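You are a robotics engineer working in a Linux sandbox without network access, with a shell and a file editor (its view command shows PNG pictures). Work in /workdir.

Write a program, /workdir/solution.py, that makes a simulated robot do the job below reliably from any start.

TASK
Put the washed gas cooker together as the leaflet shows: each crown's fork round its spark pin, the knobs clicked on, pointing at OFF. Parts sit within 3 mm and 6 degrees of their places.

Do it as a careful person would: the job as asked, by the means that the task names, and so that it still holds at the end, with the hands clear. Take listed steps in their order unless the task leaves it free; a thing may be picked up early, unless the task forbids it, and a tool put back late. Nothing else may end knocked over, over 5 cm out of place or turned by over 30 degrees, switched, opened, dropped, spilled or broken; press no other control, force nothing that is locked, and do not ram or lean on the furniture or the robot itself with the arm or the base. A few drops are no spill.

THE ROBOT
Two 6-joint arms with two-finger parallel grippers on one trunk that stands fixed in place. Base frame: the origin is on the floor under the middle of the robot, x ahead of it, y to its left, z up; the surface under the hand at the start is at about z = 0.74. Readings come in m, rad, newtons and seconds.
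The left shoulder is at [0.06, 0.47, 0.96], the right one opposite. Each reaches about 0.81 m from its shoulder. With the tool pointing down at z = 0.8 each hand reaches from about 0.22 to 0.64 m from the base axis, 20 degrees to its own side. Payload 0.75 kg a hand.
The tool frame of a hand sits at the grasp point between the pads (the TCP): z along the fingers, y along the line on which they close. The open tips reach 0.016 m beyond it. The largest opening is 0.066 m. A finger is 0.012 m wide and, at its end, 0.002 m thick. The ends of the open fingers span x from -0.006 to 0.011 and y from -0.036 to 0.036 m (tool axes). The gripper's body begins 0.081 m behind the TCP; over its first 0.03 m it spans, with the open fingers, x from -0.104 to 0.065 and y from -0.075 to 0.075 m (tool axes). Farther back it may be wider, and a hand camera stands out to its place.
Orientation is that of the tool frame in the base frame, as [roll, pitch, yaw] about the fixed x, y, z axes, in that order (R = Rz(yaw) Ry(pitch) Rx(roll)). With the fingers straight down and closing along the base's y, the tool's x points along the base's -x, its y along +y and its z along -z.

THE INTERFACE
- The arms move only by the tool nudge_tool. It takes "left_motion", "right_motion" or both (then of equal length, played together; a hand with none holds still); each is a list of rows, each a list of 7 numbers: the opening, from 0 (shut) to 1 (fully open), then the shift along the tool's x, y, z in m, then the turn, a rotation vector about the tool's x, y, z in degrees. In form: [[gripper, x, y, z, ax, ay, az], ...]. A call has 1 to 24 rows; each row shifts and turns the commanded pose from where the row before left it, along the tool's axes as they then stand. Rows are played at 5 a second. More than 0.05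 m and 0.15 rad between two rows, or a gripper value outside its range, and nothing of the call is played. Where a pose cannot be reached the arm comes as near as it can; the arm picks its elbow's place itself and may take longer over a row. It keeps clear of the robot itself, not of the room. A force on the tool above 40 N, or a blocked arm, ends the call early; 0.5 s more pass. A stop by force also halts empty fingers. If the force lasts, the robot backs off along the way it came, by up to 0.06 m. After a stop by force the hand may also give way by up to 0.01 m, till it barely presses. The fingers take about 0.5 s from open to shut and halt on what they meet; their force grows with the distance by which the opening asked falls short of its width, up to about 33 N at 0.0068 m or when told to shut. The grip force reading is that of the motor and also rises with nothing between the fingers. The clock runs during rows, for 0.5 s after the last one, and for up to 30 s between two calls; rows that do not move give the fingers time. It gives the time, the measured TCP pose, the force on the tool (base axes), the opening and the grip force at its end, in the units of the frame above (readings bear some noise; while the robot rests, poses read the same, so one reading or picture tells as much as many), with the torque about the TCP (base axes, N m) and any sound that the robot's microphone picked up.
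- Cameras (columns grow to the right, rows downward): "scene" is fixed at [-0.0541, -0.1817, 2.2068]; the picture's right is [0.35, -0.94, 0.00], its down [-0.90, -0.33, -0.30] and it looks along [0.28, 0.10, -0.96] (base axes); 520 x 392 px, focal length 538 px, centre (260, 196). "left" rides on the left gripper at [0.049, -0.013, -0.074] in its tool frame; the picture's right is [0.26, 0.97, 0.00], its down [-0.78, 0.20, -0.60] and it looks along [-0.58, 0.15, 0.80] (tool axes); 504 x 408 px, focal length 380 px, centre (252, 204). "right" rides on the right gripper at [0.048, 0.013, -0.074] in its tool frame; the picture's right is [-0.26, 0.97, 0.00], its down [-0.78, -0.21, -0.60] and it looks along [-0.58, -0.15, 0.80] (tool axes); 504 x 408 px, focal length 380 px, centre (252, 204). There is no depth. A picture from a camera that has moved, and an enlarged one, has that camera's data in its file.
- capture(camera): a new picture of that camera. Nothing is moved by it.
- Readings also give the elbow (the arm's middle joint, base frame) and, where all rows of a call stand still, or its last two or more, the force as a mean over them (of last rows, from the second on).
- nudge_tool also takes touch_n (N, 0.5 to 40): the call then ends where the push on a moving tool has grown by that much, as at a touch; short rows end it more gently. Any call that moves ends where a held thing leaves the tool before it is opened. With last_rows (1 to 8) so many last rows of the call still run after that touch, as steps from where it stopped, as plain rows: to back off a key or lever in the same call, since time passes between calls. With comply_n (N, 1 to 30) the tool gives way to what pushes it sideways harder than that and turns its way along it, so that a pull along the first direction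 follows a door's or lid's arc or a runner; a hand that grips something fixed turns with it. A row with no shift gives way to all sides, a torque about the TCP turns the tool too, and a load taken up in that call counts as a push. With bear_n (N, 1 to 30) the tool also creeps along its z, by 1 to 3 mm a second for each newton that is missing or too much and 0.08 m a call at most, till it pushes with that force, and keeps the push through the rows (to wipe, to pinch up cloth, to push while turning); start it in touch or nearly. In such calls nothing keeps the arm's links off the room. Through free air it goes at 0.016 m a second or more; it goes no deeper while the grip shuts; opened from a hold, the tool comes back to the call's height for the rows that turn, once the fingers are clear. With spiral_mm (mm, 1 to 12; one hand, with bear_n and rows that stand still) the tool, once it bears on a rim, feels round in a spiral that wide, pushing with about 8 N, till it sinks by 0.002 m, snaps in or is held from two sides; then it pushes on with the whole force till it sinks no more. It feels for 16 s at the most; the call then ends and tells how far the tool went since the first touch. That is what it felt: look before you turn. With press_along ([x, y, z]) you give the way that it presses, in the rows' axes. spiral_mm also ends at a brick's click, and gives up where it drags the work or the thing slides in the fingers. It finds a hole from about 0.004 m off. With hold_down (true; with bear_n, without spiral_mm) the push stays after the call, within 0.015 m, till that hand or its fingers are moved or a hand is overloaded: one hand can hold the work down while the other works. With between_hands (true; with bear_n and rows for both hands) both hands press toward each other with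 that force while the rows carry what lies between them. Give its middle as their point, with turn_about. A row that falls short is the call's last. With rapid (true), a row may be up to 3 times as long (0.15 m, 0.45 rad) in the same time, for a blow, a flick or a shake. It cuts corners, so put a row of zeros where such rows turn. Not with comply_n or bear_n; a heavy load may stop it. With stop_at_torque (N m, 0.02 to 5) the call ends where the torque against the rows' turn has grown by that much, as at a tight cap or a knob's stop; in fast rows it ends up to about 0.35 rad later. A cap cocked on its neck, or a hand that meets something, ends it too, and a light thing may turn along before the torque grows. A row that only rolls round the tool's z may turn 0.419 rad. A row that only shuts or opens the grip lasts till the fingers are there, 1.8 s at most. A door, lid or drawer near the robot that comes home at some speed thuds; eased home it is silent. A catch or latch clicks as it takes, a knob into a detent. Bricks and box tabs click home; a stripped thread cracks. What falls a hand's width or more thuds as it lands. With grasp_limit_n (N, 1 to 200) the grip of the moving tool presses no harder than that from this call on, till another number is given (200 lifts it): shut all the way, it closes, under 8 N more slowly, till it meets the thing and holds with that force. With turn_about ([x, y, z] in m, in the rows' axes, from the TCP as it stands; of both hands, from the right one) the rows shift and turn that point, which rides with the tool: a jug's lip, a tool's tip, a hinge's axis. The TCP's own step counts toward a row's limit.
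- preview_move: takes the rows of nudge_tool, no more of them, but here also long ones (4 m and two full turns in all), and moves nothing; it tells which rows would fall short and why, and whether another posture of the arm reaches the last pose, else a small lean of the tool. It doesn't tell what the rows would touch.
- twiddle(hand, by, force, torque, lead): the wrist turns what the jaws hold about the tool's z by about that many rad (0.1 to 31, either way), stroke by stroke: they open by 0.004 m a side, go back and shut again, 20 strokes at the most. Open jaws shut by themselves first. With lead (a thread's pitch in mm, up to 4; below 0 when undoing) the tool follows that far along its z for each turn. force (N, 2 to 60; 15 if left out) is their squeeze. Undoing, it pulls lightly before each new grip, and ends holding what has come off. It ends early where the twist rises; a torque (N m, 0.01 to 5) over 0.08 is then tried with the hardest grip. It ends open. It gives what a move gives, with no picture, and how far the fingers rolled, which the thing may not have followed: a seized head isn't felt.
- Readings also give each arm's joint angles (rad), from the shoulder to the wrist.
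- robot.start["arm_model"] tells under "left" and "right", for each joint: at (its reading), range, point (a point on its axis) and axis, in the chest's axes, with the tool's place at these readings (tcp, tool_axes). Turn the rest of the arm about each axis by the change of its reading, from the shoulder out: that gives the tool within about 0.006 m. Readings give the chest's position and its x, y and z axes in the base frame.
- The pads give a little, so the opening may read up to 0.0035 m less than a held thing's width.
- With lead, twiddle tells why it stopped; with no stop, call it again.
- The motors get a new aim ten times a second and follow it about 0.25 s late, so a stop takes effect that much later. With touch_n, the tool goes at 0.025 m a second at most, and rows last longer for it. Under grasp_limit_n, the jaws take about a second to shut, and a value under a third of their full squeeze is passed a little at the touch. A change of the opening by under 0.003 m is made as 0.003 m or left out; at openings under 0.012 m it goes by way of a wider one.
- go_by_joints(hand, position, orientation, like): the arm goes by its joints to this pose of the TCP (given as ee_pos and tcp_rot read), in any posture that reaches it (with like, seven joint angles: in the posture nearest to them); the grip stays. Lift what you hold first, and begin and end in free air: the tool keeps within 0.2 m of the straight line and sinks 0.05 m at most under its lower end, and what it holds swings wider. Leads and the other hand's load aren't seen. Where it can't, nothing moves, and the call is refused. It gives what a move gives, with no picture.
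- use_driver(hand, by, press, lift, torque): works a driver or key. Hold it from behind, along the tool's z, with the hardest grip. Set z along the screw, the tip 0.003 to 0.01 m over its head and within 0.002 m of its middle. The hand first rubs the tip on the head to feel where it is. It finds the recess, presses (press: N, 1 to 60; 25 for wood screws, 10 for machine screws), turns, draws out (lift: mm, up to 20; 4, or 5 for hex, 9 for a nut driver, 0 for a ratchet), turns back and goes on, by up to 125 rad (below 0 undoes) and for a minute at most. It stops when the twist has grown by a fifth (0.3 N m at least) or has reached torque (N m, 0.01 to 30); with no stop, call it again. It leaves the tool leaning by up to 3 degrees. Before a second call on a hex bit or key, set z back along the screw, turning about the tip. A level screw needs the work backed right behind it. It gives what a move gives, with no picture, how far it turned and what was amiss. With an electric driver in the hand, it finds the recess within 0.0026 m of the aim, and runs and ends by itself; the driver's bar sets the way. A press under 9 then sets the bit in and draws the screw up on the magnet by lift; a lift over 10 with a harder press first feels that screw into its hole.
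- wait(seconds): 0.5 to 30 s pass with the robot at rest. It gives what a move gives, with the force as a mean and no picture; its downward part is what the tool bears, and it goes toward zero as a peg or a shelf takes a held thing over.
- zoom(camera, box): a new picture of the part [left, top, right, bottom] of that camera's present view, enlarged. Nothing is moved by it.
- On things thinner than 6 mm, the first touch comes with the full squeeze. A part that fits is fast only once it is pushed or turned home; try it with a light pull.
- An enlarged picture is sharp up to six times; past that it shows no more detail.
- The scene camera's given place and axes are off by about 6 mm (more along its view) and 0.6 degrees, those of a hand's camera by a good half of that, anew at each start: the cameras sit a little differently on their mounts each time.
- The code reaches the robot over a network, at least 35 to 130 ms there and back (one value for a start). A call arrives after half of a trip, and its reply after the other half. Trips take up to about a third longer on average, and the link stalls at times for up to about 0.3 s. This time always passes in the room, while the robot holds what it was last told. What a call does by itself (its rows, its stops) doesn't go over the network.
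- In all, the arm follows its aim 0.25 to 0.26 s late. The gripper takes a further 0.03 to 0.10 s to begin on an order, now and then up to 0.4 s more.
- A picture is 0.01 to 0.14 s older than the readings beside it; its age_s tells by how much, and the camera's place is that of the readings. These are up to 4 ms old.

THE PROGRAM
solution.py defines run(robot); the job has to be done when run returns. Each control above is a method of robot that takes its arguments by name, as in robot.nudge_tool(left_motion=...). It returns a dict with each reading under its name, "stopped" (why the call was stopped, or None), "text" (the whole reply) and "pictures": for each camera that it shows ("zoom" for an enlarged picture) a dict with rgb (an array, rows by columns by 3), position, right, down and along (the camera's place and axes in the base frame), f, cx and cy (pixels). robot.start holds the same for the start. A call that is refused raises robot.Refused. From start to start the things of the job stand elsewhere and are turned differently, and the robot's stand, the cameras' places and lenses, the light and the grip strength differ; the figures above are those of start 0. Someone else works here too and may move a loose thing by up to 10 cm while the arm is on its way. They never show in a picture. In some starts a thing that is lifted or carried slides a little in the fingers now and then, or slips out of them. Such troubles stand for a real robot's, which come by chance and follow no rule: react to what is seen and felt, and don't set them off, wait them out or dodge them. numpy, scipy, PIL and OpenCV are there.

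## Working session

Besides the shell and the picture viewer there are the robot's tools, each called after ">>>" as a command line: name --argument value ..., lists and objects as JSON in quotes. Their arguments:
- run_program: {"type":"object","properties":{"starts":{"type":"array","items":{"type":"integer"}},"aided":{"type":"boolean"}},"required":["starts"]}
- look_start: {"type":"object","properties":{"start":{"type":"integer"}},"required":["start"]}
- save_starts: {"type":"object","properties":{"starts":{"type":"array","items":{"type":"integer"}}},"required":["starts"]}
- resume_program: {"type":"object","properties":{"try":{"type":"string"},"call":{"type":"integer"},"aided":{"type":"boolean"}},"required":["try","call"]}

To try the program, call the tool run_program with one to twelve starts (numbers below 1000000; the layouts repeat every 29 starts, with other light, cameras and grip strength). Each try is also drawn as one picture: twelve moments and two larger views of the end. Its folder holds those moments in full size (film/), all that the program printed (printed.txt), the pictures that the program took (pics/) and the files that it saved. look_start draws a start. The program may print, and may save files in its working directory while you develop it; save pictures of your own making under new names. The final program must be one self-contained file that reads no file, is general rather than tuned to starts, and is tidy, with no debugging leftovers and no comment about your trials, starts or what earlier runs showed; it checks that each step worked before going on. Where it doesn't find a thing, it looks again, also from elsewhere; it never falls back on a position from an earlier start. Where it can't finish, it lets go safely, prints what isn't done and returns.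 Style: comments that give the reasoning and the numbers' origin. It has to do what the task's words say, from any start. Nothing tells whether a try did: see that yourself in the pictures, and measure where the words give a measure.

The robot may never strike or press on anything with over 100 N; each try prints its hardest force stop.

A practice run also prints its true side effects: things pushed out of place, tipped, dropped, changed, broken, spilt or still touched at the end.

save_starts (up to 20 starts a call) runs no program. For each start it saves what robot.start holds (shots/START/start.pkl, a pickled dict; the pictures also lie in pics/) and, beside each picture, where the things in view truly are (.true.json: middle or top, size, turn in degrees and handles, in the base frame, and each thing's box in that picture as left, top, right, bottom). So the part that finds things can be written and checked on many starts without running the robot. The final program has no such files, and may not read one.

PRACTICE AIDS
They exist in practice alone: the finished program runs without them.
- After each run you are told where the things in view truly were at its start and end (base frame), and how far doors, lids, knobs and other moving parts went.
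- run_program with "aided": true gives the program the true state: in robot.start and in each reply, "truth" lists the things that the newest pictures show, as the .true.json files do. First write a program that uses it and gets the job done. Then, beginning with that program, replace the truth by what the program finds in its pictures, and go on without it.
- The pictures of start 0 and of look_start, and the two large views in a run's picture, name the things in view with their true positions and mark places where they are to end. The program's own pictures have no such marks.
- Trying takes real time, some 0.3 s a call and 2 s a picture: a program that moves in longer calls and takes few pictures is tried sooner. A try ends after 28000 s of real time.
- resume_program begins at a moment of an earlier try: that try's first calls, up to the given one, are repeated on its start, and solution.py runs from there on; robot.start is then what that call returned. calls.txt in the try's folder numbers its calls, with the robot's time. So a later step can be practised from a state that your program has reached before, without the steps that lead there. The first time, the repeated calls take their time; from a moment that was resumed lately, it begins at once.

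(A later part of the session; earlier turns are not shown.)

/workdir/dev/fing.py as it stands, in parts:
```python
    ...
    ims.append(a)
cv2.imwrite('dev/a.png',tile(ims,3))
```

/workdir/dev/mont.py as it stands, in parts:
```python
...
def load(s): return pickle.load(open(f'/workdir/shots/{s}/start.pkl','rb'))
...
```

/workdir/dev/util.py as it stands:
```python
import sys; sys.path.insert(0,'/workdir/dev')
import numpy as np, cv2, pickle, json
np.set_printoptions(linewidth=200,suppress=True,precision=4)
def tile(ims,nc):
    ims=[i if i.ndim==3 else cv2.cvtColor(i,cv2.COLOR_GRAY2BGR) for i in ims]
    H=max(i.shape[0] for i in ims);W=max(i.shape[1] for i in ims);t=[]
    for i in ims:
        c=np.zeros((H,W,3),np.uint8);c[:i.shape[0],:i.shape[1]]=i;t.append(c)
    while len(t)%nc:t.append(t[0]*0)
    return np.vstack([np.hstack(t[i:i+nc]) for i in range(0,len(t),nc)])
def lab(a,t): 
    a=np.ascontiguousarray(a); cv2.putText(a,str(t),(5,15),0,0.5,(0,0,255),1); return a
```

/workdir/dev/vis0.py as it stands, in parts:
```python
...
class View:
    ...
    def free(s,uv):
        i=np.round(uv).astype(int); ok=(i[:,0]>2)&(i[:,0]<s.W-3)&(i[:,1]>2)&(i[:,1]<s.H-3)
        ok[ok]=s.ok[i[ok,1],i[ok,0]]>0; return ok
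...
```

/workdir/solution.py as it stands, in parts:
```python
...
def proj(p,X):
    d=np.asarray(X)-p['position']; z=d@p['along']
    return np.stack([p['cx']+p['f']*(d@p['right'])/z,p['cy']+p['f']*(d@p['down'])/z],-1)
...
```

```bash
mkdir -p /workdir/dev/src; cd /workdir/dev/src; cat > 00_head.py <<'E'
"""Put the washed gas cooker together: crowns, caps, pot supports, then knobs.

The fixed camera finds the cooker and the parts. Each hand's camera is then
calibrated against its own fingers and against the cooker, because the joint
readings are degrees off. Every part is measured before the grasp, in the hand
and on its seat by fitting a model of its edges to the picture. A part that one
arm cannot carry to its seat with a nearly upright hand is first set down where
that arm, or the other one, can take it well.

Lengths are in metres, angles in radians, poses are 4 x 4 matrices in the base
frame unless their name says otherwise.
"""
import itertools

import cv2
import numpy as np
from scipy.spatial.transform import Rotation

MM = 0.001
DEG = np.pi / 180
UP = np.array([0.0, 0.0, 1.0])


class Trouble(Exception):
    """A step did not work out; the caller looks again and retries."""


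# ---------------------------------------------------------------- poses

def rot_y(a):
    c, s = np.cos(a), np.sin(a)
    return np.array([[c, 0, s], [0, 1, 0], [-s, 0, c]])


def rot_z(a):
    c, s = np.cos(a), np.sin(a)
    return np.array([[c, -s, 0], [s, c, 0], [0, 0, 1]])


def frame(position=(0, 0, 0), axes=np.eye(3)):
    pose = np.eye(4)
    pose[:3, :3], pose[:3, 3] = axes, position
    return pose


def level(position=(0, 0, 0), yaw=0.0):
    return frame(position, rot_z(yaw))


def inv(pose):
    return frame(-pose[:3, :3].T @ pose[:3, 3], pose[:3, :3].T)


def apply(pose, points):
    return np.asarray(points) @ pose[:3, :3].T + pose[:3, 3]


def from_twist(twist):
    """Pose from six numbers: a shift and a rotation vector."""
    return frame(twist[:3], cv2.Rodrigues(np.array(twist[3:], float))[0])


def to_twist(pose):
    return np.r_[pose[:3, 3], Rotation.from_matrix(pose[:3, :3]).as_rotvec()]


def shifted(pose, shift):
    return frame(pose[:3, 3] + shift, pose[:3, :3])


def blend(a, b, share):
    return a @ from_twist(share * to_twist(inv(a) @ b))


def yaw_of(pose):
    return np.arctan2(pose[1, 0] - pose[0, 1], pose[0, 0] + pose[1, 1])


def tilt_of(pose):
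    return np.arccos(np.clip(pose[2, 2], -1, 1))


def wrap(angle, period=2 * np.pi):
    return (angle + period / 2) % period - period / 2


def norm(vector):
    return float(np.linalg.norm(vector))


def unit(vectors):
    return vectors / (np.linalg.norm(vectors, axis=-1, keepdims=True) + 1e-12)


def hand_axes(heading, lean):
    """Fingers down, then leant toward `heading`, the way the hand's camera looks.

    The fingers always close along a level line."""
    return rot_z(heading) @ rot_y(-lean) @ np.diag([-1.0, 1.0, -1.0])


E
cat > 10_arm.py <<'E'
# ---------------------------------------------------------------- arms

# Link sizes and joint ranges as robot.start["arm_model"] gives them. The last
# three axes meet in the wrist, so the joints follow from a pose in closed form.
UPPER_ARM = np.array([0.06, 0.0, 0.30])
FOREARM, HAND = 0.30, 0.1998
JOINT_LOW = np.array([-3.05, -1.81, 0.035, -3.05, -1.83, -3.05])
JOINT_HIGH = np.array([3.05, 1.22, 3.10, 3.05, 2.19, 3.05])
FULL_OPENING = 0.066
# Folded inward over the robot's own base, where it hides none of the table.
PARKED = np.array([1.45, -0.45, 1.95, 0.0, 1.64, 0.0])


class Arm:
    """One arm. `reading` and `command` are in the terms of the motors' readings;
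    `pose` is where the fingers really are, by the calibration in `errors`."""

    def __init__(self, robot, side):
        self.robot, self.side = robot, side
        self.sign = 1 if side == "right" else -1
        self.shoulder = (np.array(robot.start["chest position"])
                         + robot.start["arm_model"][side]["point"][1])
        self.errors = np.zeros(len(ARM_ERRORS))
        self.grip = 1.0
        self._take(robot.start)
        self.command = self.reading
        self.mount = None

    def _take(self, reply):
        self.reply = reply
        axes = Rotation.from_euler("xyz", reply[self.side + "_tcp_rot"]).as_matrix()
        self.reading = frame(reply[self.side + "_ee_pos"], axes)
        self.width = reply[self.side + "_width"]
        self.force = np.array(reply[self.side + "_contact_force"])

    def forward(self, q):
        axes = rot_z(self.sign * q[0]) @ rot_y(q[1])
        elbow = self.shoulder + axes @ UPPER_ARM
        axes = axes @ rot_y(q[2])
        wrist = elbow + FOREARM * axes[:, 2]
        axes = axes @ rot_z(self.sign * q[3]) @ rot_y(q[4]) @ rot_z(self.sign * q[5])
        return frame(wrist + HAND * axes[:, 2], axes)

    def joints(self, pose):
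        """Joint angles for a pose; beyond its reach the arm is stretched toward it."""
        w = pose[:3, 3] - HAND * pose[:3, 2] - self.shoulder
        upper, crank = norm(UPPER_ARM), np.arctan2(UPPER_ARM[0], UPPER_ARM[2])
        cos = np.clip((w @ w - upper ** 2 - FOREARM ** 2) / (2 * upper * FOREARM), -1, 1)
        bend, azimuth = np.arccos(cos), np.arctan2(w[1], w[0])
        raised = (np.arctan2(np.hypot(w[0], w[1]), w[2]) - crank
                  - np.arctan2(FOREARM * np.sin(bend), upper + FOREARM * cos))
        r = (rot_z(azimuth) @ rot_y(raised + bend + crank)).T @ pose[:3, :3]
        return np.array([self.sign * azimuth, raised, bend + crank,
                         self.sign * np.arctan2(r[1, 2], r[0, 2]),
                         np.arccos(np.clip(r[2, 2], -1, 1)),
                         self.sign * np.arctan2(r[2, 1], -r[2, 0])])

    def stretch(self, pose):
        return norm(pose[:3, 3] - HAND * pose[:3, 2] - self.shoulder)

    def reaches(self, pose, stretch=0.600):
        """Straight, the arm spans 0.606 m. The margins leave room for the joints'
        errors and keep the wrist from lying straight, where it flips."""
        if self.stretch(pose) > stretch:
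            return False
        q = self.joints(pose)
        return bool(np.all(q > JOINT_LOW + 0.15) and np.all(q < JOINT_HIGH - 0.1)
                    and q[4] > 0.3 and abs(q[3]) < 1.7)

    @staticmethod
    def _joint_errors(q, errors):
        """Fixed offsets, and a give of the wrist that grows as the hand leans out."""
        return errors[:6] + errors[6] * np.sin(q[1] + q[2] + q[4]) * np.eye(6)[4]

    def actual(self, reading, errors=None):
        errors = self.errors if errors is None else errors
        q = self.joints(reading)
        pose = self.forward(q + self._joint_errors(q, errors)) @ from_twist(errors[7:13])
        return shifted(pose, errors[13:])

    def as_read(self, pose):
        """The reading at which the fingers really are at `pose`."""
        q = self.joints(shifted(pose, -self.errors[13:]) @ inv(from_twist(self.errors[7:13])))
        return self.forward(q - self._joint_errors(q, self.errors))

    @property
    def pose(self):
        return self.actual(self.reading)

    def play(self, commands, rest=0, **options):
        """Play commanded poses, then `rest` still rows. Returns why it stopped early, or None."""
        rows, last = [], self.command
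        for command in commands:
            step = to_twist(inv(last) @ command)
            count = int(max(norm(step[:3]) / 0.045, norm(step[3:]) / 0.14)) + 1
            start = last
            for k in range(1, count + 1):
                here = blend(start, command, k / count)
                step, last = to_twist(inv(last) @ here), here
                rows.append([float(v) for v in (self.grip, *step[:3], *step[3:] / DEG)])
        rows += [[float(self.grip)] + [0.0] * 6] * rest
        for k in range(0, len(rows), 24):
            self._take(self.robot.nudge_tool(**{self.side + "_motion": rows[k:k + 24]}, **options))
            if self.reply["stopped"]:
                self.command = self.reading
                return self.reply["stopped"]
        self.command = last
        return None

    def swing(self, goal, step=0.035):
        """Go to a reading by turning all joints evenly, never lower than either end."""
        a, b = self.joints(self.command), self.joints(goal)
        floor = min(self.command[2, 3], goal[2, 3])
        path = [self.forward(a + (b - a) * s) for s in np.linspace(0, 1, 11)]
        steps = [to_twist(inv(p) @ q) for p, q in zip(path, path[1:])]
        count = int(10 * max(max(norm(s[:3]) / step, norm(s[3:]) / 0.13) for s in steps)) + 1
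        path = [self.forward(a + (b - a) * k / count) for k in range(1, count + 1)]
        return self.play([shifted(p, UP * max(0, floor - p[2, 3])) for p in path], rest=1)

    def set_grip(self, opening, **options):
        self.grip = float(np.clip(opening / FULL_OPENING, 0, 1))
        return self.play([], rest=3, **options)


# What is unknown about an arm, as standard deviations: the six joint offsets (the
# wrist's make up most of the stated 2 to 6 degrees), the wrist's give, and what
# is left over at the fingers and at the shoulder.
ARM_ERRORS = np.r_[np.array([0.7, 0.7, 0.7, 3, 3, 3, 0.5]) * DEG,
                   [1 * MM] * 3, [0.3 * DEG] * 3, [1.5 * MM] * 3]


E
cat > 20_vision.py <<'E'
# ---------------------------------------------------------------- fitting edges

class View:
    """A picture with its camera. An outline is a function of the eye's place in a
    thing's own frame that gives points on the visible edges and their directions."""

    def __init__(self, picture):
        self.rgb, self.f = np.asarray(picture["rgb"]), picture["f"]
        self.centre = np.array([picture["cx"], picture["cy"]]) - 0.5
        axes = np.array([picture["right"], picture["down"], picture["along"]]).T
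        self.given = frame(picture["position"], Rotation.from_matrix(axes).as_matrix())
        self.camera = self.given
        self.free = np.zeros(self.rgb.shape[:2], np.uint8)
        self.free[3:-3, 3:-3] = 1
        # The root evens out the contrast between black parts and bright steel.
        image = cv2.GaussianBlur(16 * np.sqrt(self.rgb.astype(np.float32) + 4), (0, 0), 0.8)
        self.gx = cv2.Sobel(image, cv2.CV_32F, 1, 0) / 8
        self.gy = cv2.Sobel(image, cv2.CV_32F, 0, 1) / 8

    def project(self, points):
        """Pixels of points given in the camera's frame."""
        return self.centre + self.f * points[..., :2] / np.maximum(points[..., 2:], 1e-3)

    def pixels(self, points):
        return self.project(apply(inv(self.camera), points))

    def on_plane(self, pixels, height):
        rays = np.c_[(np.atleast_2d(pixels) - self.centre) / self.f, np.ones(np.size(pixels) // 2)]
        rays = rays @ self.camera[:3, :3].T
        return self.camera[:3, 3] + rays * (height - self.camera[2, 3]) / rays[:, 2:]

    def sample(self, image, pixels):
        return cv2.remap(image, pixels.astype(np.float32), None, cv2.INTER_LINEAR)

    def is_free(self, pixels):
        return self.sample(self.free, pixels[None])[0] > 0

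    def hide(self, points, margin=3):
        """Mask out the hull of these points (base frame) as standing in the way."""
        local = apply(inv(self.camera), points)
        pixels = self.project(local[local[:, 2] > 0.005])
        if len(pixels) > 2:
            hull = cv2.convexHull(np.clip(pixels, -5000, 5000).round().astype(np.int32))
            cv2.fillConvexPoly(self.free, hull, 0)
            cv2.polylines(self.free, [hull], True, 0, 2 * margin + 1)

    def _trace(self, local, directions):
        pixels = self.project(local)
        return pixels, unit(self.project(local + 1e-4 * directions) - pixels)

    def match(self, outline, poses, blur):
        """For each pose, how well edges in the picture run along the outline (about 0 to 1)."""
        power = (self.gx ** 2 + self.gy ** 2).mean(2) + 2.5 ** 2
        doubled = np.dstack([(self.gy ** 2 - self.gx ** 2).mean(2), (-2 * self.gx * self.gy).mean(2)])
        field = cv2.GaussianBlur(doubled * (self.free / power)[..., None], (0, 0), blur)
        poses = inv(self.camera) @ np.array(poses)
        points, directions = outline(inv(poses[len(poses) // 2])[:3, 3])
        scores = []
        for batch in np.array_split(poses.astype(np.float32), len(poses) // 500 + 1):
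            axes = batch[:, :3, :3].transpose(0, 2, 1)
            pixels, t = self._trace(points @ axes + batch[:, None, :3, 3], directions @ axes)
            got = self.sample(field, pixels)
            scores.append((got[..., 0] * (t[..., 0] ** 2 - t[..., 1] ** 2)
                           + got[..., 1] * 2 * t[..., 0] * t[..., 1]).mean(1))
        return np.concatenate(scores)

    def edges(self, pixels, along, reach):
        """The offset across `along` to the likeliest edge near each pixel, and its weight."""
        across = np.stack([along[:, 1], -along[:, 0]], 1)
        steps = np.arange(-reach - 1, reach + 1.01, 0.5)
        slope = 0
        for side in (-1.5, 0, 1.5):
            at = (pixels + side * along)[:, None] + steps[None, :, None] * across[:, None]
            slope = slope + (self.sample(self.gx, at) * across[:, 0, None, None]
                             + self.sample(self.gy, at) * across[:, 1, None, None]) / 3
        slope = np.sqrt((slope ** 2).mean(2))
        a, b, c = slope[:, :-2], slope[:, 1:-1], slope[:, 2:]
        weight = np.where((b > a) & (b >= c) & (b > 1), b * b / (b * b + 9), 0)
        offset = steps[1:-1] + 0.25 * np.clip((a - c) / np.minimum(a - 2 * b + c, -1e-6), -1, 1)
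        best = np.arange(len(b)), (weight * np.exp(-0.5 * (offset / (0.6 * reach)) ** 2)).argmax(1)
        return across, offset[best], weight[best]

    def fit(self, outline, prior, spread, start=None, reaches=(6, 5, 4, 3, 3, 2, 2)):
        """Pull a pose onto the picture's edges.

        `spread` is the covariance of the pose about `prior` (or its six standard
        deviations) in the thing's own frame; `reaches` are the search widths in
        pixels, one for each round."""
        spread = np.diag(np.square(spread)) if np.ndim(spread) == 1 else spread
        stiffness = np.linalg.inv(spread)
        pose = prior if start is None else start
        for reach in reaches:
            seen = inv(self.camera) @ pose
            points, directions = outline(inv(seen)[:3, 3])
            local = apply(seen, points)
            pixels, along = self._trace(local, directions @ seen[:3, :3].T)
            keep = self.is_free(pixels) & (local[:, 2] > 0.02)
            if keep.sum() < 8:
                return Fit(pose, np.zeros((6, 6)), 0.0, 0.0)
            points, local = points[keep], local[keep]
            across, offset, weight = self.edges(pixels[keep], along[keep], reach)
            pull = np.c_[across, -(across * local[:, :2]).sum(1) / local[:, 2]] * self.f / local[:, 2:]
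            pull = pull @ seen[:3, :3]
            slopes = np.c_[pull, np.cross(points, pull)]
            away, step = to_twist(inv(prior) @ pose), np.zeros(6)
            for _ in range(5):
                trust = weight / (1 + ((offset - slopes @ step) / (0.3 * reach)) ** 2)
                information = slopes.T @ (slopes * trust[:, None])
                step = np.linalg.solve(information + stiffness, slopes.T @ (trust * offset) - stiffness @ away)
            pose = pose @ from_twist(step)
        hits = (weight * (np.abs(offset - slopes @ step) < 1)).sum()
        return Fit(pose, information, hits, hits / len(weight))

    def search(self, outline, guesses, spread, blur, tries=3):
        """Fit from the best few of many guessed poses and keep the best result."""
        scores, fits = self.match(outline, guesses, blur), []
        places = np.array(guesses)[:, :3].reshape(-1, 12) * np.tile([0.03, 0.03, 0.03, 1], 3)
        for _ in range(tries):
            k = scores.argmax()
            fits.append(self.fit(outline, guesses[k], spread, reaches=(8, 6, 5, 4, 3, 3, 2, 2)))
            scores[np.linalg.norm(places - places[k], axis=1) < 4 * MM] = -1
        return max(fits, key=lambda found: found.hits)


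class Fit:
    """A fitted pose. `hits` counts the outline's points that lie within a pixel of
    an edge, weighted by contrast; `share` is their part of those in view."""

    def __init__(self, pose, information, hits, share):
        self.pose, self.information, self.hits, self.share = pose, information, hits, share


def grid(pose, reach, step):
    """Poses shifted over a level square round `pose`."""
    steps = np.arange(-reach, reach + step / 2, step)
    poses = np.tile(pose, (len(steps) ** 2, 1, 1))
    poses[:, :2, 3] += np.array(list(itertools.product(steps, steps)))
    return poses


def ring(centre, radius, count):
    """Points of a level circle, their directions and their outward normals."""
    angles = (np.arange(count) + 0.5) * 2 * np.pi / count
    out = np.c_[np.cos(angles), np.sin(angles), np.zeros(count)]
    return np.asarray(centre) + radius * out, np.cross(UP, out), out


def circle(centre, radius, count, eye=None, facing=0.0, rise=0.0):
    """A level circle. With an eye, only where the wall at it faces the eye; the
    wall's normal rises by `rise` for a cone, and a negative radius looks inward."""
    points, directions, out = ring(centre, abs(radius), count)
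    if eye is None:
        return points, directions
    normals = unit(np.sign(radius) * out + rise * UP)
    keep = (normals * unit(eye - points)).sum(1) > facing
    return points[keep], directions[keep]


def line(a, b, count):
    a, b = np.array(a, float), np.array(b, float)
    return a + np.outer((np.arange(count) + 0.5) / count, b - a), np.tile(unit(b - a), (count, 1))


def rod(a, b, radius, count, eye):
    """The two sides of a round rod, as the eye sees them."""
    points, directions = line(a, b, count)
    toward = eye - a - directions[0] * ((eye - a) @ directions[0])
    sine = radius / norm(toward)
    side = np.cross(directions[0], unit(toward)) * np.sqrt(max(0, 1 - sine ** 2))
    return [(points + radius * (sine * unit(toward) + s * side), directions) for s in (1, -1)]


def joined(edges):
    return np.vstack([e[0] for e in edges]), np.vstack([e[1] for e in edges])


E
cat > 30_shapes.py <<'E'
# ---------------------------------------------------------------- the things

# All sizes were measured in pictures from several sides.
# A finger: its inner face narrows to a 10 mm edge, 16.5 mm beyond the TCP.
TIP = np.array([2.9, 0, 16.5]) * MM
FINGER = np.array([[7.8, 0, 16.5], [-2.0, 0, 16.5], [-18.6, 4.5, -30],
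                   [7.8, 2.1, 16.5], [17.2, 22.2, -30]]) * MM
# The thick root of a finger, which hides much when the fingers are near each other.
FINGER_ROOT = np.array([[x, y, z] for x in (-24, 21) for y in (3, 27) for z in (-27, -60)]) * MM

# The cooker's frame lies on its top under the middle burner; x points from the
# knobs to the burners, which is also the way to OFF and to the spark pins.
COOKER_HEIGHT = 55 * MM
COOKER_FRONT, COOKER_BACK, COOKER_SIDE, COOKER_BEVEL = -130.7 * MM, 85 * MM, 250.5 * MM, 4 * MM
BURNERS = (166.7 * MM, 0.0, -166.7 * MM)
DISH_FOOT, DISH_TOP, DISH_HEIGHT = 54.15 * MM, 50.5 * MM, 5.75 * MM
SOCKET_HEIGHT = 15.6 * MM
STEM_X, STEM_RADIUS, STEM_HEIGHT = -105.1 * MM, 2.9 * MM, 13 * MM
SIZES = ("small", "medium", "large")
SOCKET = dict(zip(SIZES, np.array([15.7, 17.3, 18.8]) * MM))
BORE = dict(zip(SIZES, np.array([8.7, 10.25, 11.8]) * MM))
PIN_X = dict(zip(SIZES, np.array([27.2, 31.3, 35.4]) * MM))


def finger_points(points, opening):
    return [(points + [0, opening / 2, 0]) * [1, side, 1] for side in (1, -1)]


def finger_outline(opening):
    edges = []
    for near, far, root, outer, outer_root in finger_points(FINGER, opening):
        edges += [line(near + 0.1 * (far - near), far + 0.1 * (near - far), 10),
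                  line(far + 0.03 * (root - far), far + 0.8 * (root - far), 24),
                  line(outer + 0.03 * (outer_root - outer), outer + 0.55 * (outer_root - outer), 24)]
    return lambda eye: joined(edges)


def socket_edges(y, size, eye):
    return [circle((0, y, SOCKET_HEIGHT), SOCKET[size], 36),
            circle((0, y, SOCKET_HEIGHT), BORE[size], 24),
            circle((0, y, DISH_HEIGHT), SOCKET[size], 36, eye, 0.25)]


def cooker_outline(sizes):
    """`sizes` names each burner's socket, or holds None where it is unknown or covered."""
    def outline(eye):
        edges = []
        for y, size in zip(BURNERS, sizes):
            edges += [circle((0, y, 0), DISH_FOOT, 90, eye, 0.25, (DISH_FOOT - DISH_TOP) / DISH_HEIGHT),
                      circle((0, y, DISH_HEIGHT), DISH_TOP, 90),
                      circle((STEM_X, y, STEM_HEIGHT), STEM_RADIUS, 12)]
            edges += rod((STEM_X, y, 2 * MM), (STEM_X, y, STEM_HEIGHT - MM), STEM_RADIUS, 5, eye)
            edges += socket_edges(y, size, eye) if size else []
        # The top's rounded edges are sharp only where they stand against the table.
        b = COOKER_BEVEL
        corners = np.array([(COOKER_BACK - b, COOKER_SIDE - b, -b), (COOKER_BACK - b, b - COOKER_SIDE, -b),
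                            (COOKER_FRONT + b, b - COOKER_SIDE, -b), (COOKER_FRONT + b, COOKER_SIDE - b, -b)])
        for start, end in zip(corners, np.roll(corners, -1, 0)):
            out = np.cross(UP, unit(end - start))
            if (eye - start) @ out < 0:
                sides = rod(start, end, b, int(norm(end - start) / (5 * MM)), eye)
                edges.append(max(sides, key=lambda side: side[0][0] @ out))
        return joined(edges)
    return outline


E
cd /workdir; cat > dev/e6.py <<'E'
import pickle
def run(robot):
    arms={s:Arm(robot,s) for s in('left','right')}; S=[]
    truth=robot.start['truth']
    def shot(cam,tag,box=None):
        r=robot.capture(camera=cam) if box is None else robot.zoom(camera=cam,box=[float(b) for b in box])
        S.append(dict(cam=cam,tag=tag,pic=list(r['pictures'].values())[0],reading={s:a.reading for s,a in arms.items()},width={s:a.width for s,a in arms.items()})); return r
    for a in arms.values():
        a.play([shifted(a.command,UP*max(0,1.03-a.command[2,3]))]); a.swing(a.forward(PARKED))
    truth=shot('scene','full')['truth']; v=View(S[-1]['pic'])
    for x in(0.36,0.62):
        for y in(0.45,0,-0.45):
            px=v.pixels(np.array([[x+i*.19,y+j*.28,.75] for i in(-1,1) for j in(-1,1)])); lo=np.maximum(px.min(0),0); hi=np.minimum(px.max(0),[520,392])
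            shot('scene','tile',[*lo,*hi])
    c=[t for t in truth if 'cooker' in t['name']][0]; CK=level(c['centre'][:2]+[.795],(c['yaw']+90)*DEG)@level([.015,0,0])
    for y in BURNERS:
        px=v.pixels(apply(CK,np.array([[-.025+i*.11,y+j*.09,0] for i in(-1,1) for j in(-1,1)]))); shot('scene','burner',[*px.min(0),*px.max(0)])
    for s,a in arms.items():
        for dy,dist,turn,lean in[(.12,.2,0,-10),(.15,.14,0,0),(.15,.14,-80,0),(.15,.14,80,0),(.0,.14,0,20),(.08,.12,-30,0)]:
            P=apply(CK,[-.03,0,0]); P[1]=np.clip(P[1]-a.sign*dy,-.3,.3) ; az=np.arctan2(*(P-a.shoulder)[1::-1])
            for dl in range(0,40,5):
                R=hand_axes(az+turn*DEG*a.sign,(lean+dl)*DEG); M=frame(P-R@[-.3*dist,0,dist-.03],R)
                if a.reaches(M,.59): break
            else: continue
            a.swing(M); shot(s,'cal')
        for t in truth:
            if 'cooker' in t['name'] or 'leaf' in t['name']: continue
            P=np.array(t['centre'])
            if min(arms.values(),key=lambda b:norm(b.shoulder-P)) is not a: continue
            az=np.arctan2(*(P-a.shoulder)[1::-1]); dist=.10 if 'support' in t['name'] else .06
            for dl in range(0,50,5):
                R=hand_axes(az,dl*DEG); M=frame(P-R@[-.015 if dist<.1 else -.03,0,dist+.013],R)
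                if a.reaches(frame(P-R@[0,0,.013],R)) and a.reaches(M): break
            a.swing(shifted(M,UP*max(0,.92-M[2,3]))); a.swing(M); shot(s,t); a.swing(shifted(M,UP*max(0,.92-M[2,3])))
        a.swing(a.forward(PARKED))
    pickle.dump((S,truth,{k:v for k,v in robot.start.items()}),open('data.pkl','wb'))
E
cat dev/src/*.py dev/e6.py > solution.py
```

```text
(no output)
```

>>> run_program --starts '[0,3,7]' --aided true

```text
start 0: the program ran to its end; ended at 121 s after 88 calls; force stops 0; side effects: none; picture: runs/009_start0/film.png
truly, at the start (base frame, m): table-top gas cooker middle [0.358, 0.0, 0.781], turned -90.0 degrees; large flame crown middle [0.544, -0.109, 0.75], turned -22.0 degrees; large flame cap middle [0.485, -0.363, 0.746], turned 89.0 degrees; round pot support middle [0.346, 0.387, 0.763], turned 28.0 degrees; small flame crown middle [0.551, 0.121, 0.75], turned -80.0 degrees; small flame cap middle [0.601, -0.247, 0.746], turned -162.0 degrees; round pot support middle [0.531, 0.388, 0.763], turned -135.0 degrees; medium flame crown middle [0.611, -0.009, 0.75], turned 31.0 degrees; medium flame cap middle [0.651, 0.092, 0.746], turned -85.0 degrees; round pot support middle [0.319, -0.402, 0.763], turned 3.0 degrees; gas knob middle [0.612, -0.384, 0.753], turned -3.0 degrees; gas knob middle [0.415, -0.566, 0.753], turned 19.0 degrees; gas knob middle [0.556, -0.315, 0.753], turned 49.0 degrees
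truly, at the end (base frame, m): table-top gas cooker middle [0.358, 0.0, 0.781], turned -90.0 degrees; large flame crown middle [0.544, -0.109, 0.75], turned -22.0 degrees; large flame cap middle [0.485, -0.363, 0.746], turned 89.0 degrees; round pot support middle [0.346, 0.387, 0.763], turned 28.0 degrees; small flame crown middle [0.551, 0.121, 0.75], turned -80.0 degrees; small flame cap middle [0.601, -0.247, 0.746], turned -162.0 degrees; round pot support middle [0.531, 0.388, 0.763], turned -135.0 degrees; medium flame crown middle [0.611, -0.009, 0.75], turned 31.0 degrees; medium flame cap middle [0.651, 0.092, 0.746], turned -85.0 degrees; round pot support middle [0.319, -0.402, 0.763], turned 3.0 degrees; gas knob middle [0.612, -0.384, 0.753], turned -3.0 degrees; gas knob middle [0.415, -0.566, 0.753], turned 19.0 degrees; gas knob middle [0.556, -0.315, 0.753], turned 49.0 degrees

start 3: the program ran to its end; ended at 115 s after 88 calls; force stops 0; side effects: none; picture: runs/009_start3/film.png
truly, at the start (base frame, m): table-top gas cooker middle [0.392, 0.108, 0.781], turned -90.0 degrees; large flame crown middle [0.591, 0.053, 0.75], turned -73.0 degrees; large flame cap middle [0.613, -0.086, 0.746], turned -177.0 degrees; round pot support middle [0.365, 0.467, 0.763], turned 176.0 degrees; small flame crown middle [0.582, 0.348, 0.75], turned 63.0 degrees; small flame cap middle [0.638, 0.17, 0.746], turned -71.0 degrees; round pot support middle [0.56, 0.509, 0.763], turned 132.0 degrees; medium flame crown middle [0.645, 0.249, 0.75], turned 115.0 degrees; medium flame cap middle [0.562, 0.163, 0.746], turned -105.0 degrees; round pot support middle [0.346, -0.352, 0.763], turned -12.0 degrees; gas knob middle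 [0.462, -0.224, 0.753], turned 86.0 degrees; gas knob middle [0.385, -0.212, 0.753], turned -45.0 degrees; gas knob middle [0.59, -0.211, 0.753], turned -145.0 degrees
truly, at the end (base frame, m): table-top gas cooker middle [0.392, 0.108, 0.781], turned -90.0 degrees; large flame crown middle [0.591, 0.053, 0.75], turned -73.0 degrees; large flame cap middle [0.613, -0.086, 0.746], turned -177.0 degrees; round pot support middle [0.365, 0.467, 0.763], turned 176.0 degrees; small flame crown middle [0.582, 0.348, 0.75], turned 63.0 degrees; small flame cap middle [0.638, 0.17, 0.746], turned -71.0 degrees; round pot support middle [0.56, 0.509, 0.763], turned 132.0 degrees; medium flame crown middle [0.645, 0.249, 0.75], turned 115.0 degrees; medium flame cap middle [0.562, 0.163, 0.746], turned -105.0 degrees; round pot support middle [0.346, -0.352, 0.763], turned -12.0 degrees; gas knob middle [0.462, -0.224, 0.753], turned 86.0 degrees; gas knob middle [0.385, -0.212, 0.753], turned -45.0 degrees; gas knob middle [0.59, -0.211, 0.753], turned -145.0 degrees

start 7: the program ran to its end; ended at 117 s after 89 calls; force stops 0; side effects: none; picture: runs/009_start7/film.png
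truly, at the start (base frame, m): table-top gas cooker middle [0.366, -0.015, 0.781], turned 94.0 degrees; large flame crown middle [0.617, -0.251, 0.75], turned -176.0 degrees; large flame cap middle [0.48, -0.559, 0.746], turned -10.0 degrees; round pot support middle [0.351, 0.335, 0.763], turned 13.0 degrees; small flame crown middle [0.568, 0.205, 0.75], turned -60.0 degrees; small flame cap middle [0.563, -0.106, 0.746], turned -62.0 degrees; round pot support middle [0.582, 0.38, 0.763], turned -39.0 degrees; medium flame crown middle [0.563, 0.091, 0.75], turned -153.0 degrees; medium flame cap middle [0.555, 0.008, 0.746], turned -99.0 degrees; round pot support middle [0.282, -0.475, 0.763], turned 138.0 degrees; gas knob middle [0.434, -0.347, 0.753], turned -11.0 degrees; gas knob middle [0.463, -0.42, 0.753], turned 100.0 degrees; gas knob middle [0.623, -0.398, 0.753], turned -61.0 degrees
truly, at the end (base frame, m): table-top gas cooker middle [0.366, -0.015, 0.781], turned 94.0 degrees; large flame crown middle [0.617, -0.251, 0.75], turned -176.0 degrees; large flame cap middle [0.48, -0.559, 0.746], turned -10.0 degrees; round pot support middle [0.351, 0.335, 0.763], turned 13.0 degrees; small flame crown middle [0.568, 0.205, 0.75], turned -60.0 degrees; small flame cap middle [0.563, -0.106, 0.746], turned -62.0 degrees; round pot support middle [0.582, 0.38, 0.763], turned -39.0 degrees; medium flame crown middle [0.635, 0.052, 0.75], turned -152.0 degrees; medium flame cap middle [0.555, 0.008, 0.746], turned -99.0 degrees; round pot support middle [0.282, -0.475, 0.763], turned 138.0 degrees; gas knob middle [0.434, -0.347, 0.753], turned -11.0 degrees; gas knob middle [0.463, -0.42, 0.753], turned 100.0 degrees; gas knob middle [0.623,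 -0.398, 0.753], turned -61.0 degrees
```

```bash
cd /workdir; cat > dev/src/40_calib.py <<'E'
# ---------------------------------------------------------------- calibration

def finger_hulls(arm, pose):
    """Corner points (base frame) of the blade and of the root of each finger."""
    blade = np.vstack([FINGER, FINGER * [-1, 1, 1] + [2 * TIP[0] * 0, 0, 0] * np.zeros((1, 3))][:1])
    blade = np.vstack([blade, [[-18.6 * MM, 22.2 * MM, -30 * MM], [17.2 * MM, 4.5 * MM, -30 * MM]]])
    return [apply(pose, points) for shape in (blade, FINGER_ROOT) for points in finger_points(shape, arm.width)]


def find_mount(arm, view):
    """The camera's true pose in the hand, from where the open fingers show."""
    nominal = arm.nominal_mount
    view.camera = nominal
    outline = finger_outline(arm.width)
    steps = np.arange(-9, 9.1, 1.5) * MM
    guesses = [frame(shift) for shift in itertools.product(steps, repeat=3)]
    start = guesses[view.match(outline, guesses, 2.0).argmax()]
    # The mount is off by about 3 mm and a quarter of a degree.
    found = view.fit(outline, frame(), [3 * MM] * 3 + [0.25 * DEG] * 3, start, (8, 6, 5, 4, 3, 3, 2, 2))
    found.pose = inv(found.pose) @ nominal
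    return found


class Calibration:
    """A Kalman filter over the cooker's place and both arms' errors, fed with
    pictures of the cooker from the hands."""

    COOKER_SPREAD = np.array([15 * MM, 15 * MM, 3 * MM, 1.5 * DEG])
    # What a single view departs from the model by: play in the joints, noise in the readings.
    VIEW_SPREAD = np.array([0.5 * MM] * 3 + [0.2 * DEG] * 3)

    def __init__(self, arms):
        self.arms = arms
        self.state = np.zeros(4 + 2 * len(ARM_ERRORS))
        self.forget()

    def forget(self):
        self.covariance = np.diag(np.r_[self.COOKER_SPREAD, ARM_ERRORS, ARM_ERRORS] ** 2)

    def put_cooker(self, pose):
        self.state[:4] = *pose[:3, 3], yaw_of(pose)
        self.covariance[:4], self.covariance[:, :4] = 0, 0
        self.covariance[:4, :4] = np.diag(self.COOKER_SPREAD ** 2)

    @property
    def cooker(self):
        return level(self.state[:3], self.state[3])

    def _slots(self, arm):
        return 4 + len(ARM_ERRORS) * self.arms.index(arm) + np.arange(len(ARM_ERRORS))

    def _cooker_in_hand(self, arm, reading, state):
        return inv(arm.actual(reading, state[self._slots(arm)])) @ level(state[:3], state[3])

    def update(self, arm, view, outline, wide=False):
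        """Fit the cooker in a view from `arm`. If it fits, learn from it and move the
        view's camera to where the fit shows it to be."""
        expected = self._cooker_in_hand(arm, view.reading, self.state)
        slopes = np.zeros((6, len(self.state)))
        for k in np.r_[:4, self._slots(arm)]:
            nudged = self.state + 1e-5 * np.eye(len(self.state))[k]
            slopes[:, k] = to_twist(inv(expected) @ self._cooker_in_hand(arm, view.reading, nudged)) / 1e-5
        play = np.array([to_twist(inv(expected) @ from_twist(1e-5 * axis) @ expected) / 1e-5
                         for axis in np.eye(6)]).T * self.VIEW_SPREAD
        spread = slopes @ self.covariance @ slopes.T + play @ play.T
        cooker = self.cooker
        view.camera = cooker @ inv(expected) @ arm.mount
        if wide:
            # Before calibration the camera may look 10 degrees amiss.
            turns = np.arange(-13, 13.1, 0.5) * DEG
            guesses = [view.camera @ from_twist([0, 0, depth, 0, 0, roll]) for roll in np.arange(-6, 7, 2) * DEG
                       for depth in (-10 * MM, 0, 10 * MM)]
            pans = np.tile(np.eye(4), (len(turns) ** 2, 1, 1))
            pans[:, :3, :3] = Rotation.from_rotvec([(a, b, 0) for a in turns for b in turns]).as_matrix()
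            guesses = np.concatenate([g @ pans @ inv(view.camera) @ cooker for g in guesses])
            scores = view.match(outline, guesses, 2.5)
            fits = [view.fit(outline, cooker, 4 * spread, guesses[k], (10, 8, 6, 5, 4, 3, 3, 2, 2))
                    for k in np.argsort(-scores)[:12:2]]
        else:
            guesses = grid(cooker, 4 * MM, 0.5 * MM)
            starts = (cooker, guesses[view.match(outline, guesses, 1.0).argmax()])
            fits = [view.fit(outline, cooker, 4 * spread, start, (5, 4, 3, 3, 2, 2)) for start in starts]
        # Edge points err alike by about 2 pixels, hence the factors of 4.
        found = max(fits, key=lambda fit: fit.hits)
        found.good = found.hits > 25 and found.share > 0.3
        if found.good:
            after = np.linalg.inv(np.linalg.inv(spread) + found.information / 4)
            gain = self.covariance @ slopes.T @ np.linalg.inv(spread)
            self.state = self.state + gain @ to_twist(inv(cooker) @ found.pose)
            self.covariance = self.covariance - gain @ (spread - after) @ gain.T
            for each in self.arms:
                each.errors = self.state[self._slots(each)]
            view.camera = self.cooker @ inv(found.pose) @ view.camera
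        return found


E
cat > dev/off.py <<'E'
from util import *
import glob,time
exec(''.join(open(f).read() for f in sorted(glob.glob('/workdir/dev/src/*.py'))))
class Fake:
    def __init__(s,start): s.start=start
def NOM(h): return frame([.0486,.0129*(1 if h=='right' else -1),-.0738],Rotation.from_euler('xyz',[-36.65,0,90+14.83*(1 if h=='right' else -1)],degrees=True).as_matrix())
def overlay(v,outline,pose,a=None,col=(0,0,255),k=1):
    if a is None: a=cv2.resize((255*(v.rgb[:,:,::-1]/255.)**.6).astype(np.uint8),None,fx=k,fy=k,interpolation=cv2.INTER_CUBIC)
    P,_=outline(apply(inv(pose),v.camera[:3,3])); uv=v.pixels(apply(pose,P))
    for u in np.round((uv[v.is_free(uv)]+.5)*k-.5).astype(int): a[u[1],u[0]]=col
    return a
E
cat > dev/t11.py <<'E'
from off import *
import itertools
out=[];ims=[]
for run in sys.argv[1:]:
    S,truth,start=pickle.load(open(f'runs/{run}/data.pkl','rb')); rob=Fake(start); arms=[Arm(rob,s) for s in('left','right')]; A={a.side:a for a in arms}
    c=[t for t in truth if 'cooker' in t['name']][0]; CK=level(c['centre'][:2]+[.795],(c['yaw']+90)*DEG)@level([.015,0,0])
    cal=Calibration(arms); cal.put_cooker(CK)
    for a in arms:
        X=[inv(s['reading'][a.side])@View(s['pic']).given for s in S if s['cam']==a.side]; print('nom',np.mean([to_twist(inv(NOM(a.side))@x) for x in X],0)*1000,np.std([to_twist(inv(NOM(a.side))@x) for x in X],0)*1000)
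        a.nominal_mount=NOM(a.side); F=[find_mount(a,View(s['pic'])) for s in S if s['cam']==a.side and s['tag']=='cal']
        print([round(f.share,2) for f in F],np.std([to_twist(inv(a.nominal_mount)@f.pose) for f in F],0)*1000); a.mount=max(F,key=lambda f:f.hits).pose
    def mk(s):
        a=A[s['cam']]; v=View(s['pic']); v.reading=v.given@inv(a.nominal_mount); v.camera=a.mount
        for H in finger_hulls(a,frame()): v.hide(H)
        v.camera=a.actual(v.reading)@a.mount
        return v
    V=[(A[s['cam']],mk(s)) for s in S if s['tag']=='cal']
    sizes=[None]*3
    for rep in range(3):
        cal.forget(); seen={}
        for a,v in V:
            t0=time.time(); before=a.actual(v.reading)@a.mount; seen[a]=seen.get(a,0)+1; f=cal.update(a,v,cooker_outline(sizes),wide=rep==0 and seen[a]<=4)
            if rep!=1: print(rep,a.side[0],round(f.hits),round(f.share,2),(to_twist(inv(before)@v.camera)*[1000,1000,1000,57.3,57.3,57.3]).round(1),round(time.time()-t0,1),end=' | ' if seen[a]%2 else '\n')
        if rep==0:
            sc=np.array([[sum(v.fit(lambda eye:joined(socket_edges(y,sz,eye)),cal.cooker,[.5*MM]*3+[1e-4]*3,reaches=(3,2,2)).hits for a,v in V) for sz in SIZES] for y in BURNERS]); print(sc.round())
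            sizes=[SIZES[k] for k in max(itertools.permutations(range(3)),key=lambda p:sc[range(3),p].sum())]
    print(run,sizes,'cooker',(to_twist(inv(CK)@cal.cooker)*[1000,1000,1000,57.3,57.3,57.3]).round(1))
    for a in arms: print(np.degrees(a.errors[:7]).round(2),(1000*a.errors[7:10]).round(1),np.degrees(a.errors[10:13]).round(2),(1000*a.errors[13:]).round(1))
    for s in S:
        if isinstance(s['tag'],dict): v=mk(s); out.append((s['tag'],v.rgb,v.f,v.centre,v.camera,v.free,cal.cooker,CK))
    a=V[1][1].rgb[:,:,::-1].copy(); a[V[1][1].free==0,2]=200; ims.append(overlay(V[1][1],cooker_outline(sizes),cal.cooker,a))
pickle.dump(out,open('dev/partviews.pkl','wb'))
cv2.imwrite('dev/a.png',tile(ims,3))
E
python3 dev/t11.py 009_start0 009_start3 009_start7
```

```text
nom [-0.2737 -0.0269  0.3073 -0.094   1.6929 -1.2711] [0.3878 0.1898 0.0939 0.5988 1.0539 0.9936]
[np.float64(0.99), np.float64(0.99), np.float64(0.97), np.float64(0.99), np.float64(0.99), np.float64(0.94)] [0.0653 0.0407 0.0301 0.3786 0.5788 0.1707]
nom [-0.3977  0.1577  0.2884 -0.5788  1.2807 -0.828 ] [0.2189 0.2624 0.2674 0.8131 0.7032 1.0579]
[np.float64(0.97), np.float64(0.99), np.float64(0.98), np.float64(0.99), np.float64(0.97), np.float64(0.98)] [0.099  0.0481 0.0203 0.381  0.8151 0.1397]
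0 l 334 0.8 [ 0.8  2.   2.2 -1.7 -0.7  1.2] 3.3 | 0 l 221 0.72 [ 3.2 -0.6  0.9 -0.5 -0.4  1.3] 3.3
0 l 176 0.71 [-0.6 -0.4 -0.3  0.5 -0.  -0.3] 3.2 | 0 l 234 0.76 [-0.9 -2.4  1.5 -0.6 -0.6 -1.6] 3.1
0 l 246 0.72 [-1.2  0.9  2.6 -0.4  0.   0.2] 0.1 | 0 l 136 0.7 [-1.8 -1.1 -1.  -0.4  0.4  0.2] 0.1
0 r 360 0.82 [ 2.8  4.8  3.9 -3.1  2.7  4.4] 3.2 | 0 r 208 0.72 [-0.8 -0.1 -0.   0.   0.2 -0. ] 3.1
0 r 193 0.72 [-0.   0.2 -1.1  0.5  0.2 -0.1] 3.1 | 0 r 355 0.89 [-0.  -2.4  0.3 -0.5  0.7  1. ] 3.0
0 r 231 0.78 [ 4.3  0.2  1.2 -0.4 -0.1 -0.3] 0.1 | 0 r 147 0.73 [ 0.7 -0.  -1.   0.  -0.1 -0.1] 0.1
[[142. 128. 160.]
 [347. 185. 151.]
 [110. 142.  90.]]
2 l 444 0.8 [-0.2  0.  -1.1  0.2 -0.2 -0.2] 0.1 | 2 l 327 0.74 [ 2.5 -0.5  0.6 -0.3 -0.3  1. ] 0.1
2 l 227 0.71 [-0.6  0.4 -0.   0.7  0.1 -0.4] 0.1 | 2 l 334 0.74 [-0.2 -0.8  0.8 -0.1 -0.2 -0.7] 0.1
2 l 363 0.75 [-0.7  0.5  1.3 -0.1 -0.1  0.1] 0.1 | 2 l 204 0.7 [-1.1 -0.6 -0.1 -0.3  0.2  0. ] 0.1
2 r 466 0.81 [-1.1  0.2  0.5 -0.2 -0.  -0. ] 0.1 | 2 r 311 0.72 [-0.2 -0.7 -0.1  0.1  0.  -0.1] 0.1
2 r 252 0.75 [-0.5  2.2 -0.1  0.8  0.2 -0.1] 0.1 | 2 r 507 0.85 [ 0.4 -1.5  0.4 -0.3  0.7  0.9] 0.1
2 r 344 0.78 [ 2.1  1.   2.2 -0.2 -0.2 -0.5] 0.1 | 2 r 230 0.75 [ 0.6  0.5 -0.7  0.1 -0.  -0.1] 0.1
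009_start0 ['large', 'small', 'medium'] cooker [ 4.8  4.7 -1.3  0.   0.   0.7]
[ 0.1   0.3  -0.02 -1.11 -1.56 -0.78 -0.39] [ 2.1 -0.7  0.2] [ 0.06 -0.65  0.02] [0.  3.1 0.3]
[-0.26  0.25 -0.66  3.66 -3.44  1.95 -0.36] [2.1 0.5 0.6] [-0.15 -0.31 -0.01] [-0.1 -3.2 -0. ]
nom [-0.1851 -0.3641 -0.3345  0.6572 -0.1712  1.214 ] [0.2704 0.2805 0.3327 0.5998 0.8405 0.5923]
[np.float64(0.99), np.float64(0.99), np.float64(0.98), np.float64(0.99), np.float64(0.99), np.float64(0.98)] [0.0482 0.0185 0.0388 0.2198 0.373  0.4633]
nom [-0.0844 -0.3277 -0.0804  0.5493 -0.2764  1.5412] [0.3002 0.3176 0.1816 1.0153 0.5649 0.7666]
[np.float64(0.98), np.float64(0.99), np.float64(0.97), np.float64(0.95), np.float64(0.97), np.float64(0.97)] [0.1408 0.0708 0.0377 0.5826 1.1933 0.2066]
0 l 246 0.82 [10.4 -1.  -1.5  1.2  3.2  4. ] 3.2 | 0 l 158 0.67 [-3.5  0.1 -0.2 -0.   0.5 -1. ] 3.1
0 l 127 0.64 [-0.4  0.8 -0.2  0.5 -0.2  0.6] 3.2 | 0 l 254 0.75 [ 0.5 -1.4  0.2 -0.1 -0.5 -0.9] 3.2
0 l 230 0.72 [-0.7  0.1  0.9 -0.2  0.1 -0.2] 0.1 | 0 l 156 0.7 [ 0.1  0.1 -0.2 -0.2 -0.1 -0.2] 0.1
0 r 335 0.68 [-6.9  0.3 -4.4  2.5  3.8  3. ] 3.2 | 0 r 213 0.63 [-0.2 -0.9  0.2  0.  -0.2  0.1] 3.2
0 r 147 0.64 [ 0.   0.3 -0.1  0.2  0.2  0.2] 3.2 | 0 r 269 0.79 [ 0.  -3.5 -0.4 -0.8  0.8  1.2] 3.2
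0 r 250 0.69 [ 4.3 -1.5 -0.5 -0.3 -0.4 -0.1] 0.1 | 0 r 144 0.65 [ 0.9 -0.9 -1.1 -0.2 -0.3 -0.2] 0.1
[[123. 117. 133.]
 [173.  91.  84.]
 [ 72.  98.  61.]]
2 l 305 0.82 [ 0.2  0.1 -0.4  0.   0.2  0. ] 0.1 | 2 l 209 0.68 [-0.4 -0.2  0.6 -0.3  0.2 -0. ] 0.1
2 l 175 0.65 [-0.5  1.9 -0.2  0.8 -0.2  0.3] 0.1 | 2 l 358 0.75 [-0.3 -0.3  0.3  0.2 -0.3 -1. ] 0.1
2 l 325 0.73 [ 0.7  0.5  1.2 -0.3 -0.1  0.3] 0.1 | 2 l 180 0.71 [-0.2 -0.2  0.2 -0.2 -0.  -0.1] 0.1
2 r 490 0.72 [-1.1  0.6 -1.   0.   0.1 -0.1] 0.1 | 2 r 319 0.66 [-0.2 -0.6  0.2 -0.  -0.1 -0. ] 0.1
2 r 193 0.65 [0.  2.5 1.  0.7 0.6 0.2] 0.1 | 2 r 337 0.76 [-0.  -2.2 -0.3 -0.5  0.6  0.8] 0.1
2 r 338 0.67 [ 2.6 -0.3  0.4 -0.1 -0.3 -0.3] 0.1 | 2 r 198 0.67 [ 0.8 -0.7 -0.8 -0.1 -0.3 -0.2] 0.1
009_start3 ['large', 'small', 'medium'] cooker [-12.3   2.4   1.5   0.    0.    0.4]
[ 1.4   0.16 -0.53 -3.67  3.01  0.1   0.33] [ 1.5 -0.6  0.3] [-0.06 -0.17  0.01] [-0.6  2.7 -1.1]
[-1.27 -0.31  0.39  5.11  1.75  0.28 -0.24] [ 2.4  0.4 -0.1] [-0.1  -0.63 -0.03] [ 0.7 -2.8  0.7]
nom [ 0.1934  0.4321  0.385  -0.3195  0.3738 -0.2214] [0.3418 0.194  0.2884 0.55   0.6028 0.6069]
[np.float64(0.98), np.float64(0.99), np.float64(0.98), np.float64(0.98), np.float64(0.94), np.float64(0.98)] [0.053  0.0286 0.0133 0.3462 0.4613 0.3291]
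nom [ 0.0145  0.3109  0.3999 -0.3162 -0.2383 -0.2195] [0.2776 0.1781 0.1905 0.5421 0.8378 0.8348]
[np.float64(0.99), np.float64(0.99), np.float64(0.99), np.float64(0.99), np.float64(0.98), np.float64(0.99)] [0.0358 0.0246 0.0218 0.1738 0.3356 0.2133]
0 l 263 0.79 [ 8.5  0.6  3.  -1.6  2.4  4.6] 3.3 | 0 l 181 0.77 [-5.1 -0.8 -1.7  0.6  1.1 -2.2] 3.2
0 l 127 0.71 [-0.3  0.6  1.  -0.3 -0.8  0.1] 3.4 | 0 l 277 0.78 [ 0.5 -3.1  0.2 -0.5 -0.2 -0.6] 3.3
0 l 228 0.74 [ 5.2  1.1  0.5  0.1 -0.6  1.1] 0.1 | 0 l 139 0.72 [-0.5  0.4 -0.1  0.2 -0.1 -0.2] 0.1
0 r 259 0.85 [-0.4  0.4  2.9 -1.  -0.6 -3.6] 3.4 | 0 r 203 0.83 [-1.5 -1.2 -1.9  0.8  0.1  1.1] 3.4
0 r 167 0.75 [ 0.6  0.5  0.3  0.1  0.2 -0.3] 3.4 | 0 r 310 0.86 [-0.1  0.1 -0.6  0.1  0.5  0.9] 3.3
0 r 204 0.77 [-1.2  0.2  1.   0.1 -0.4 -0.4] 0.1 | 0 r 145 0.76 [ 1.6 -1.2  2.3 -0.5 -0.3 -0. ] 0.1
[[ 79. 113. 181.]
 [133.  75.  48.]
 [ 51.  37.  39.]]
2 l 290 0.75 [ 0.9  0.5  1.5 -0.7  0.8  0.5] 0.1 | 2 l 217 0.74 [-5.  -0.7 -1.3  0.6  0.9 -2. ] 0.1
2 l 191 0.77 [-1.   1.8  0.8  0.3 -0.3  0.3] 0.1 | 2 l 382 0.77 [ 0.1 -0.8  0.1  0.1 -0.3 -0.6] 0.1
2 l 306 0.73 [ 5.   0.9  1.  -0.3 -0.7  1.1] 0.1 | 2 l 186 0.73 [ 0.2  0.4  0.4  0.1 -0.3 -0.2] 0.1
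2 r 302 0.83 [ 2.6  0.2  1.1 -0.8 -0.5 -0.7] 0.1 | 2 r 241 0.78 [-1.4 -1.3 -1.8  0.7  0.1  1.1] 0.1
2 r 217 0.75 [ 0.5  2.3  1.1  0.4  0.5 -0.2] 0.1 | 2 r 420 0.84 [ 0.2  0.8 -0.5  0.2  0.2  0.6] 0.1
2 r 257 0.76 [-0.9  0.5  1.4 -0.1 -0.3 -0.4] 0.1 | 2 r 189 0.71 [ 1.  -0.3  1.1 -0.1 -0.3 -0.1] 0.1
009_start7 ['large', 'small', 'medium'] cooker [-4.2 -1.6  3.7  0.   0.  -0. ]
[ 1.07  0.06 -0.62 -3.51  0.82 -2.06  0.11] [ 1.7 -0.8  0.3] [-0.15 -0.14  0.02] [-0.5 -0.3  0.3]
[ 0.27  0.06 -0.61 -1.66  1.34 -2.1   0.93] [ 1.7 -0.1  0.4] [-0.02 -0.31 -0.02] [ 0.4  0.3 -1.2]
```

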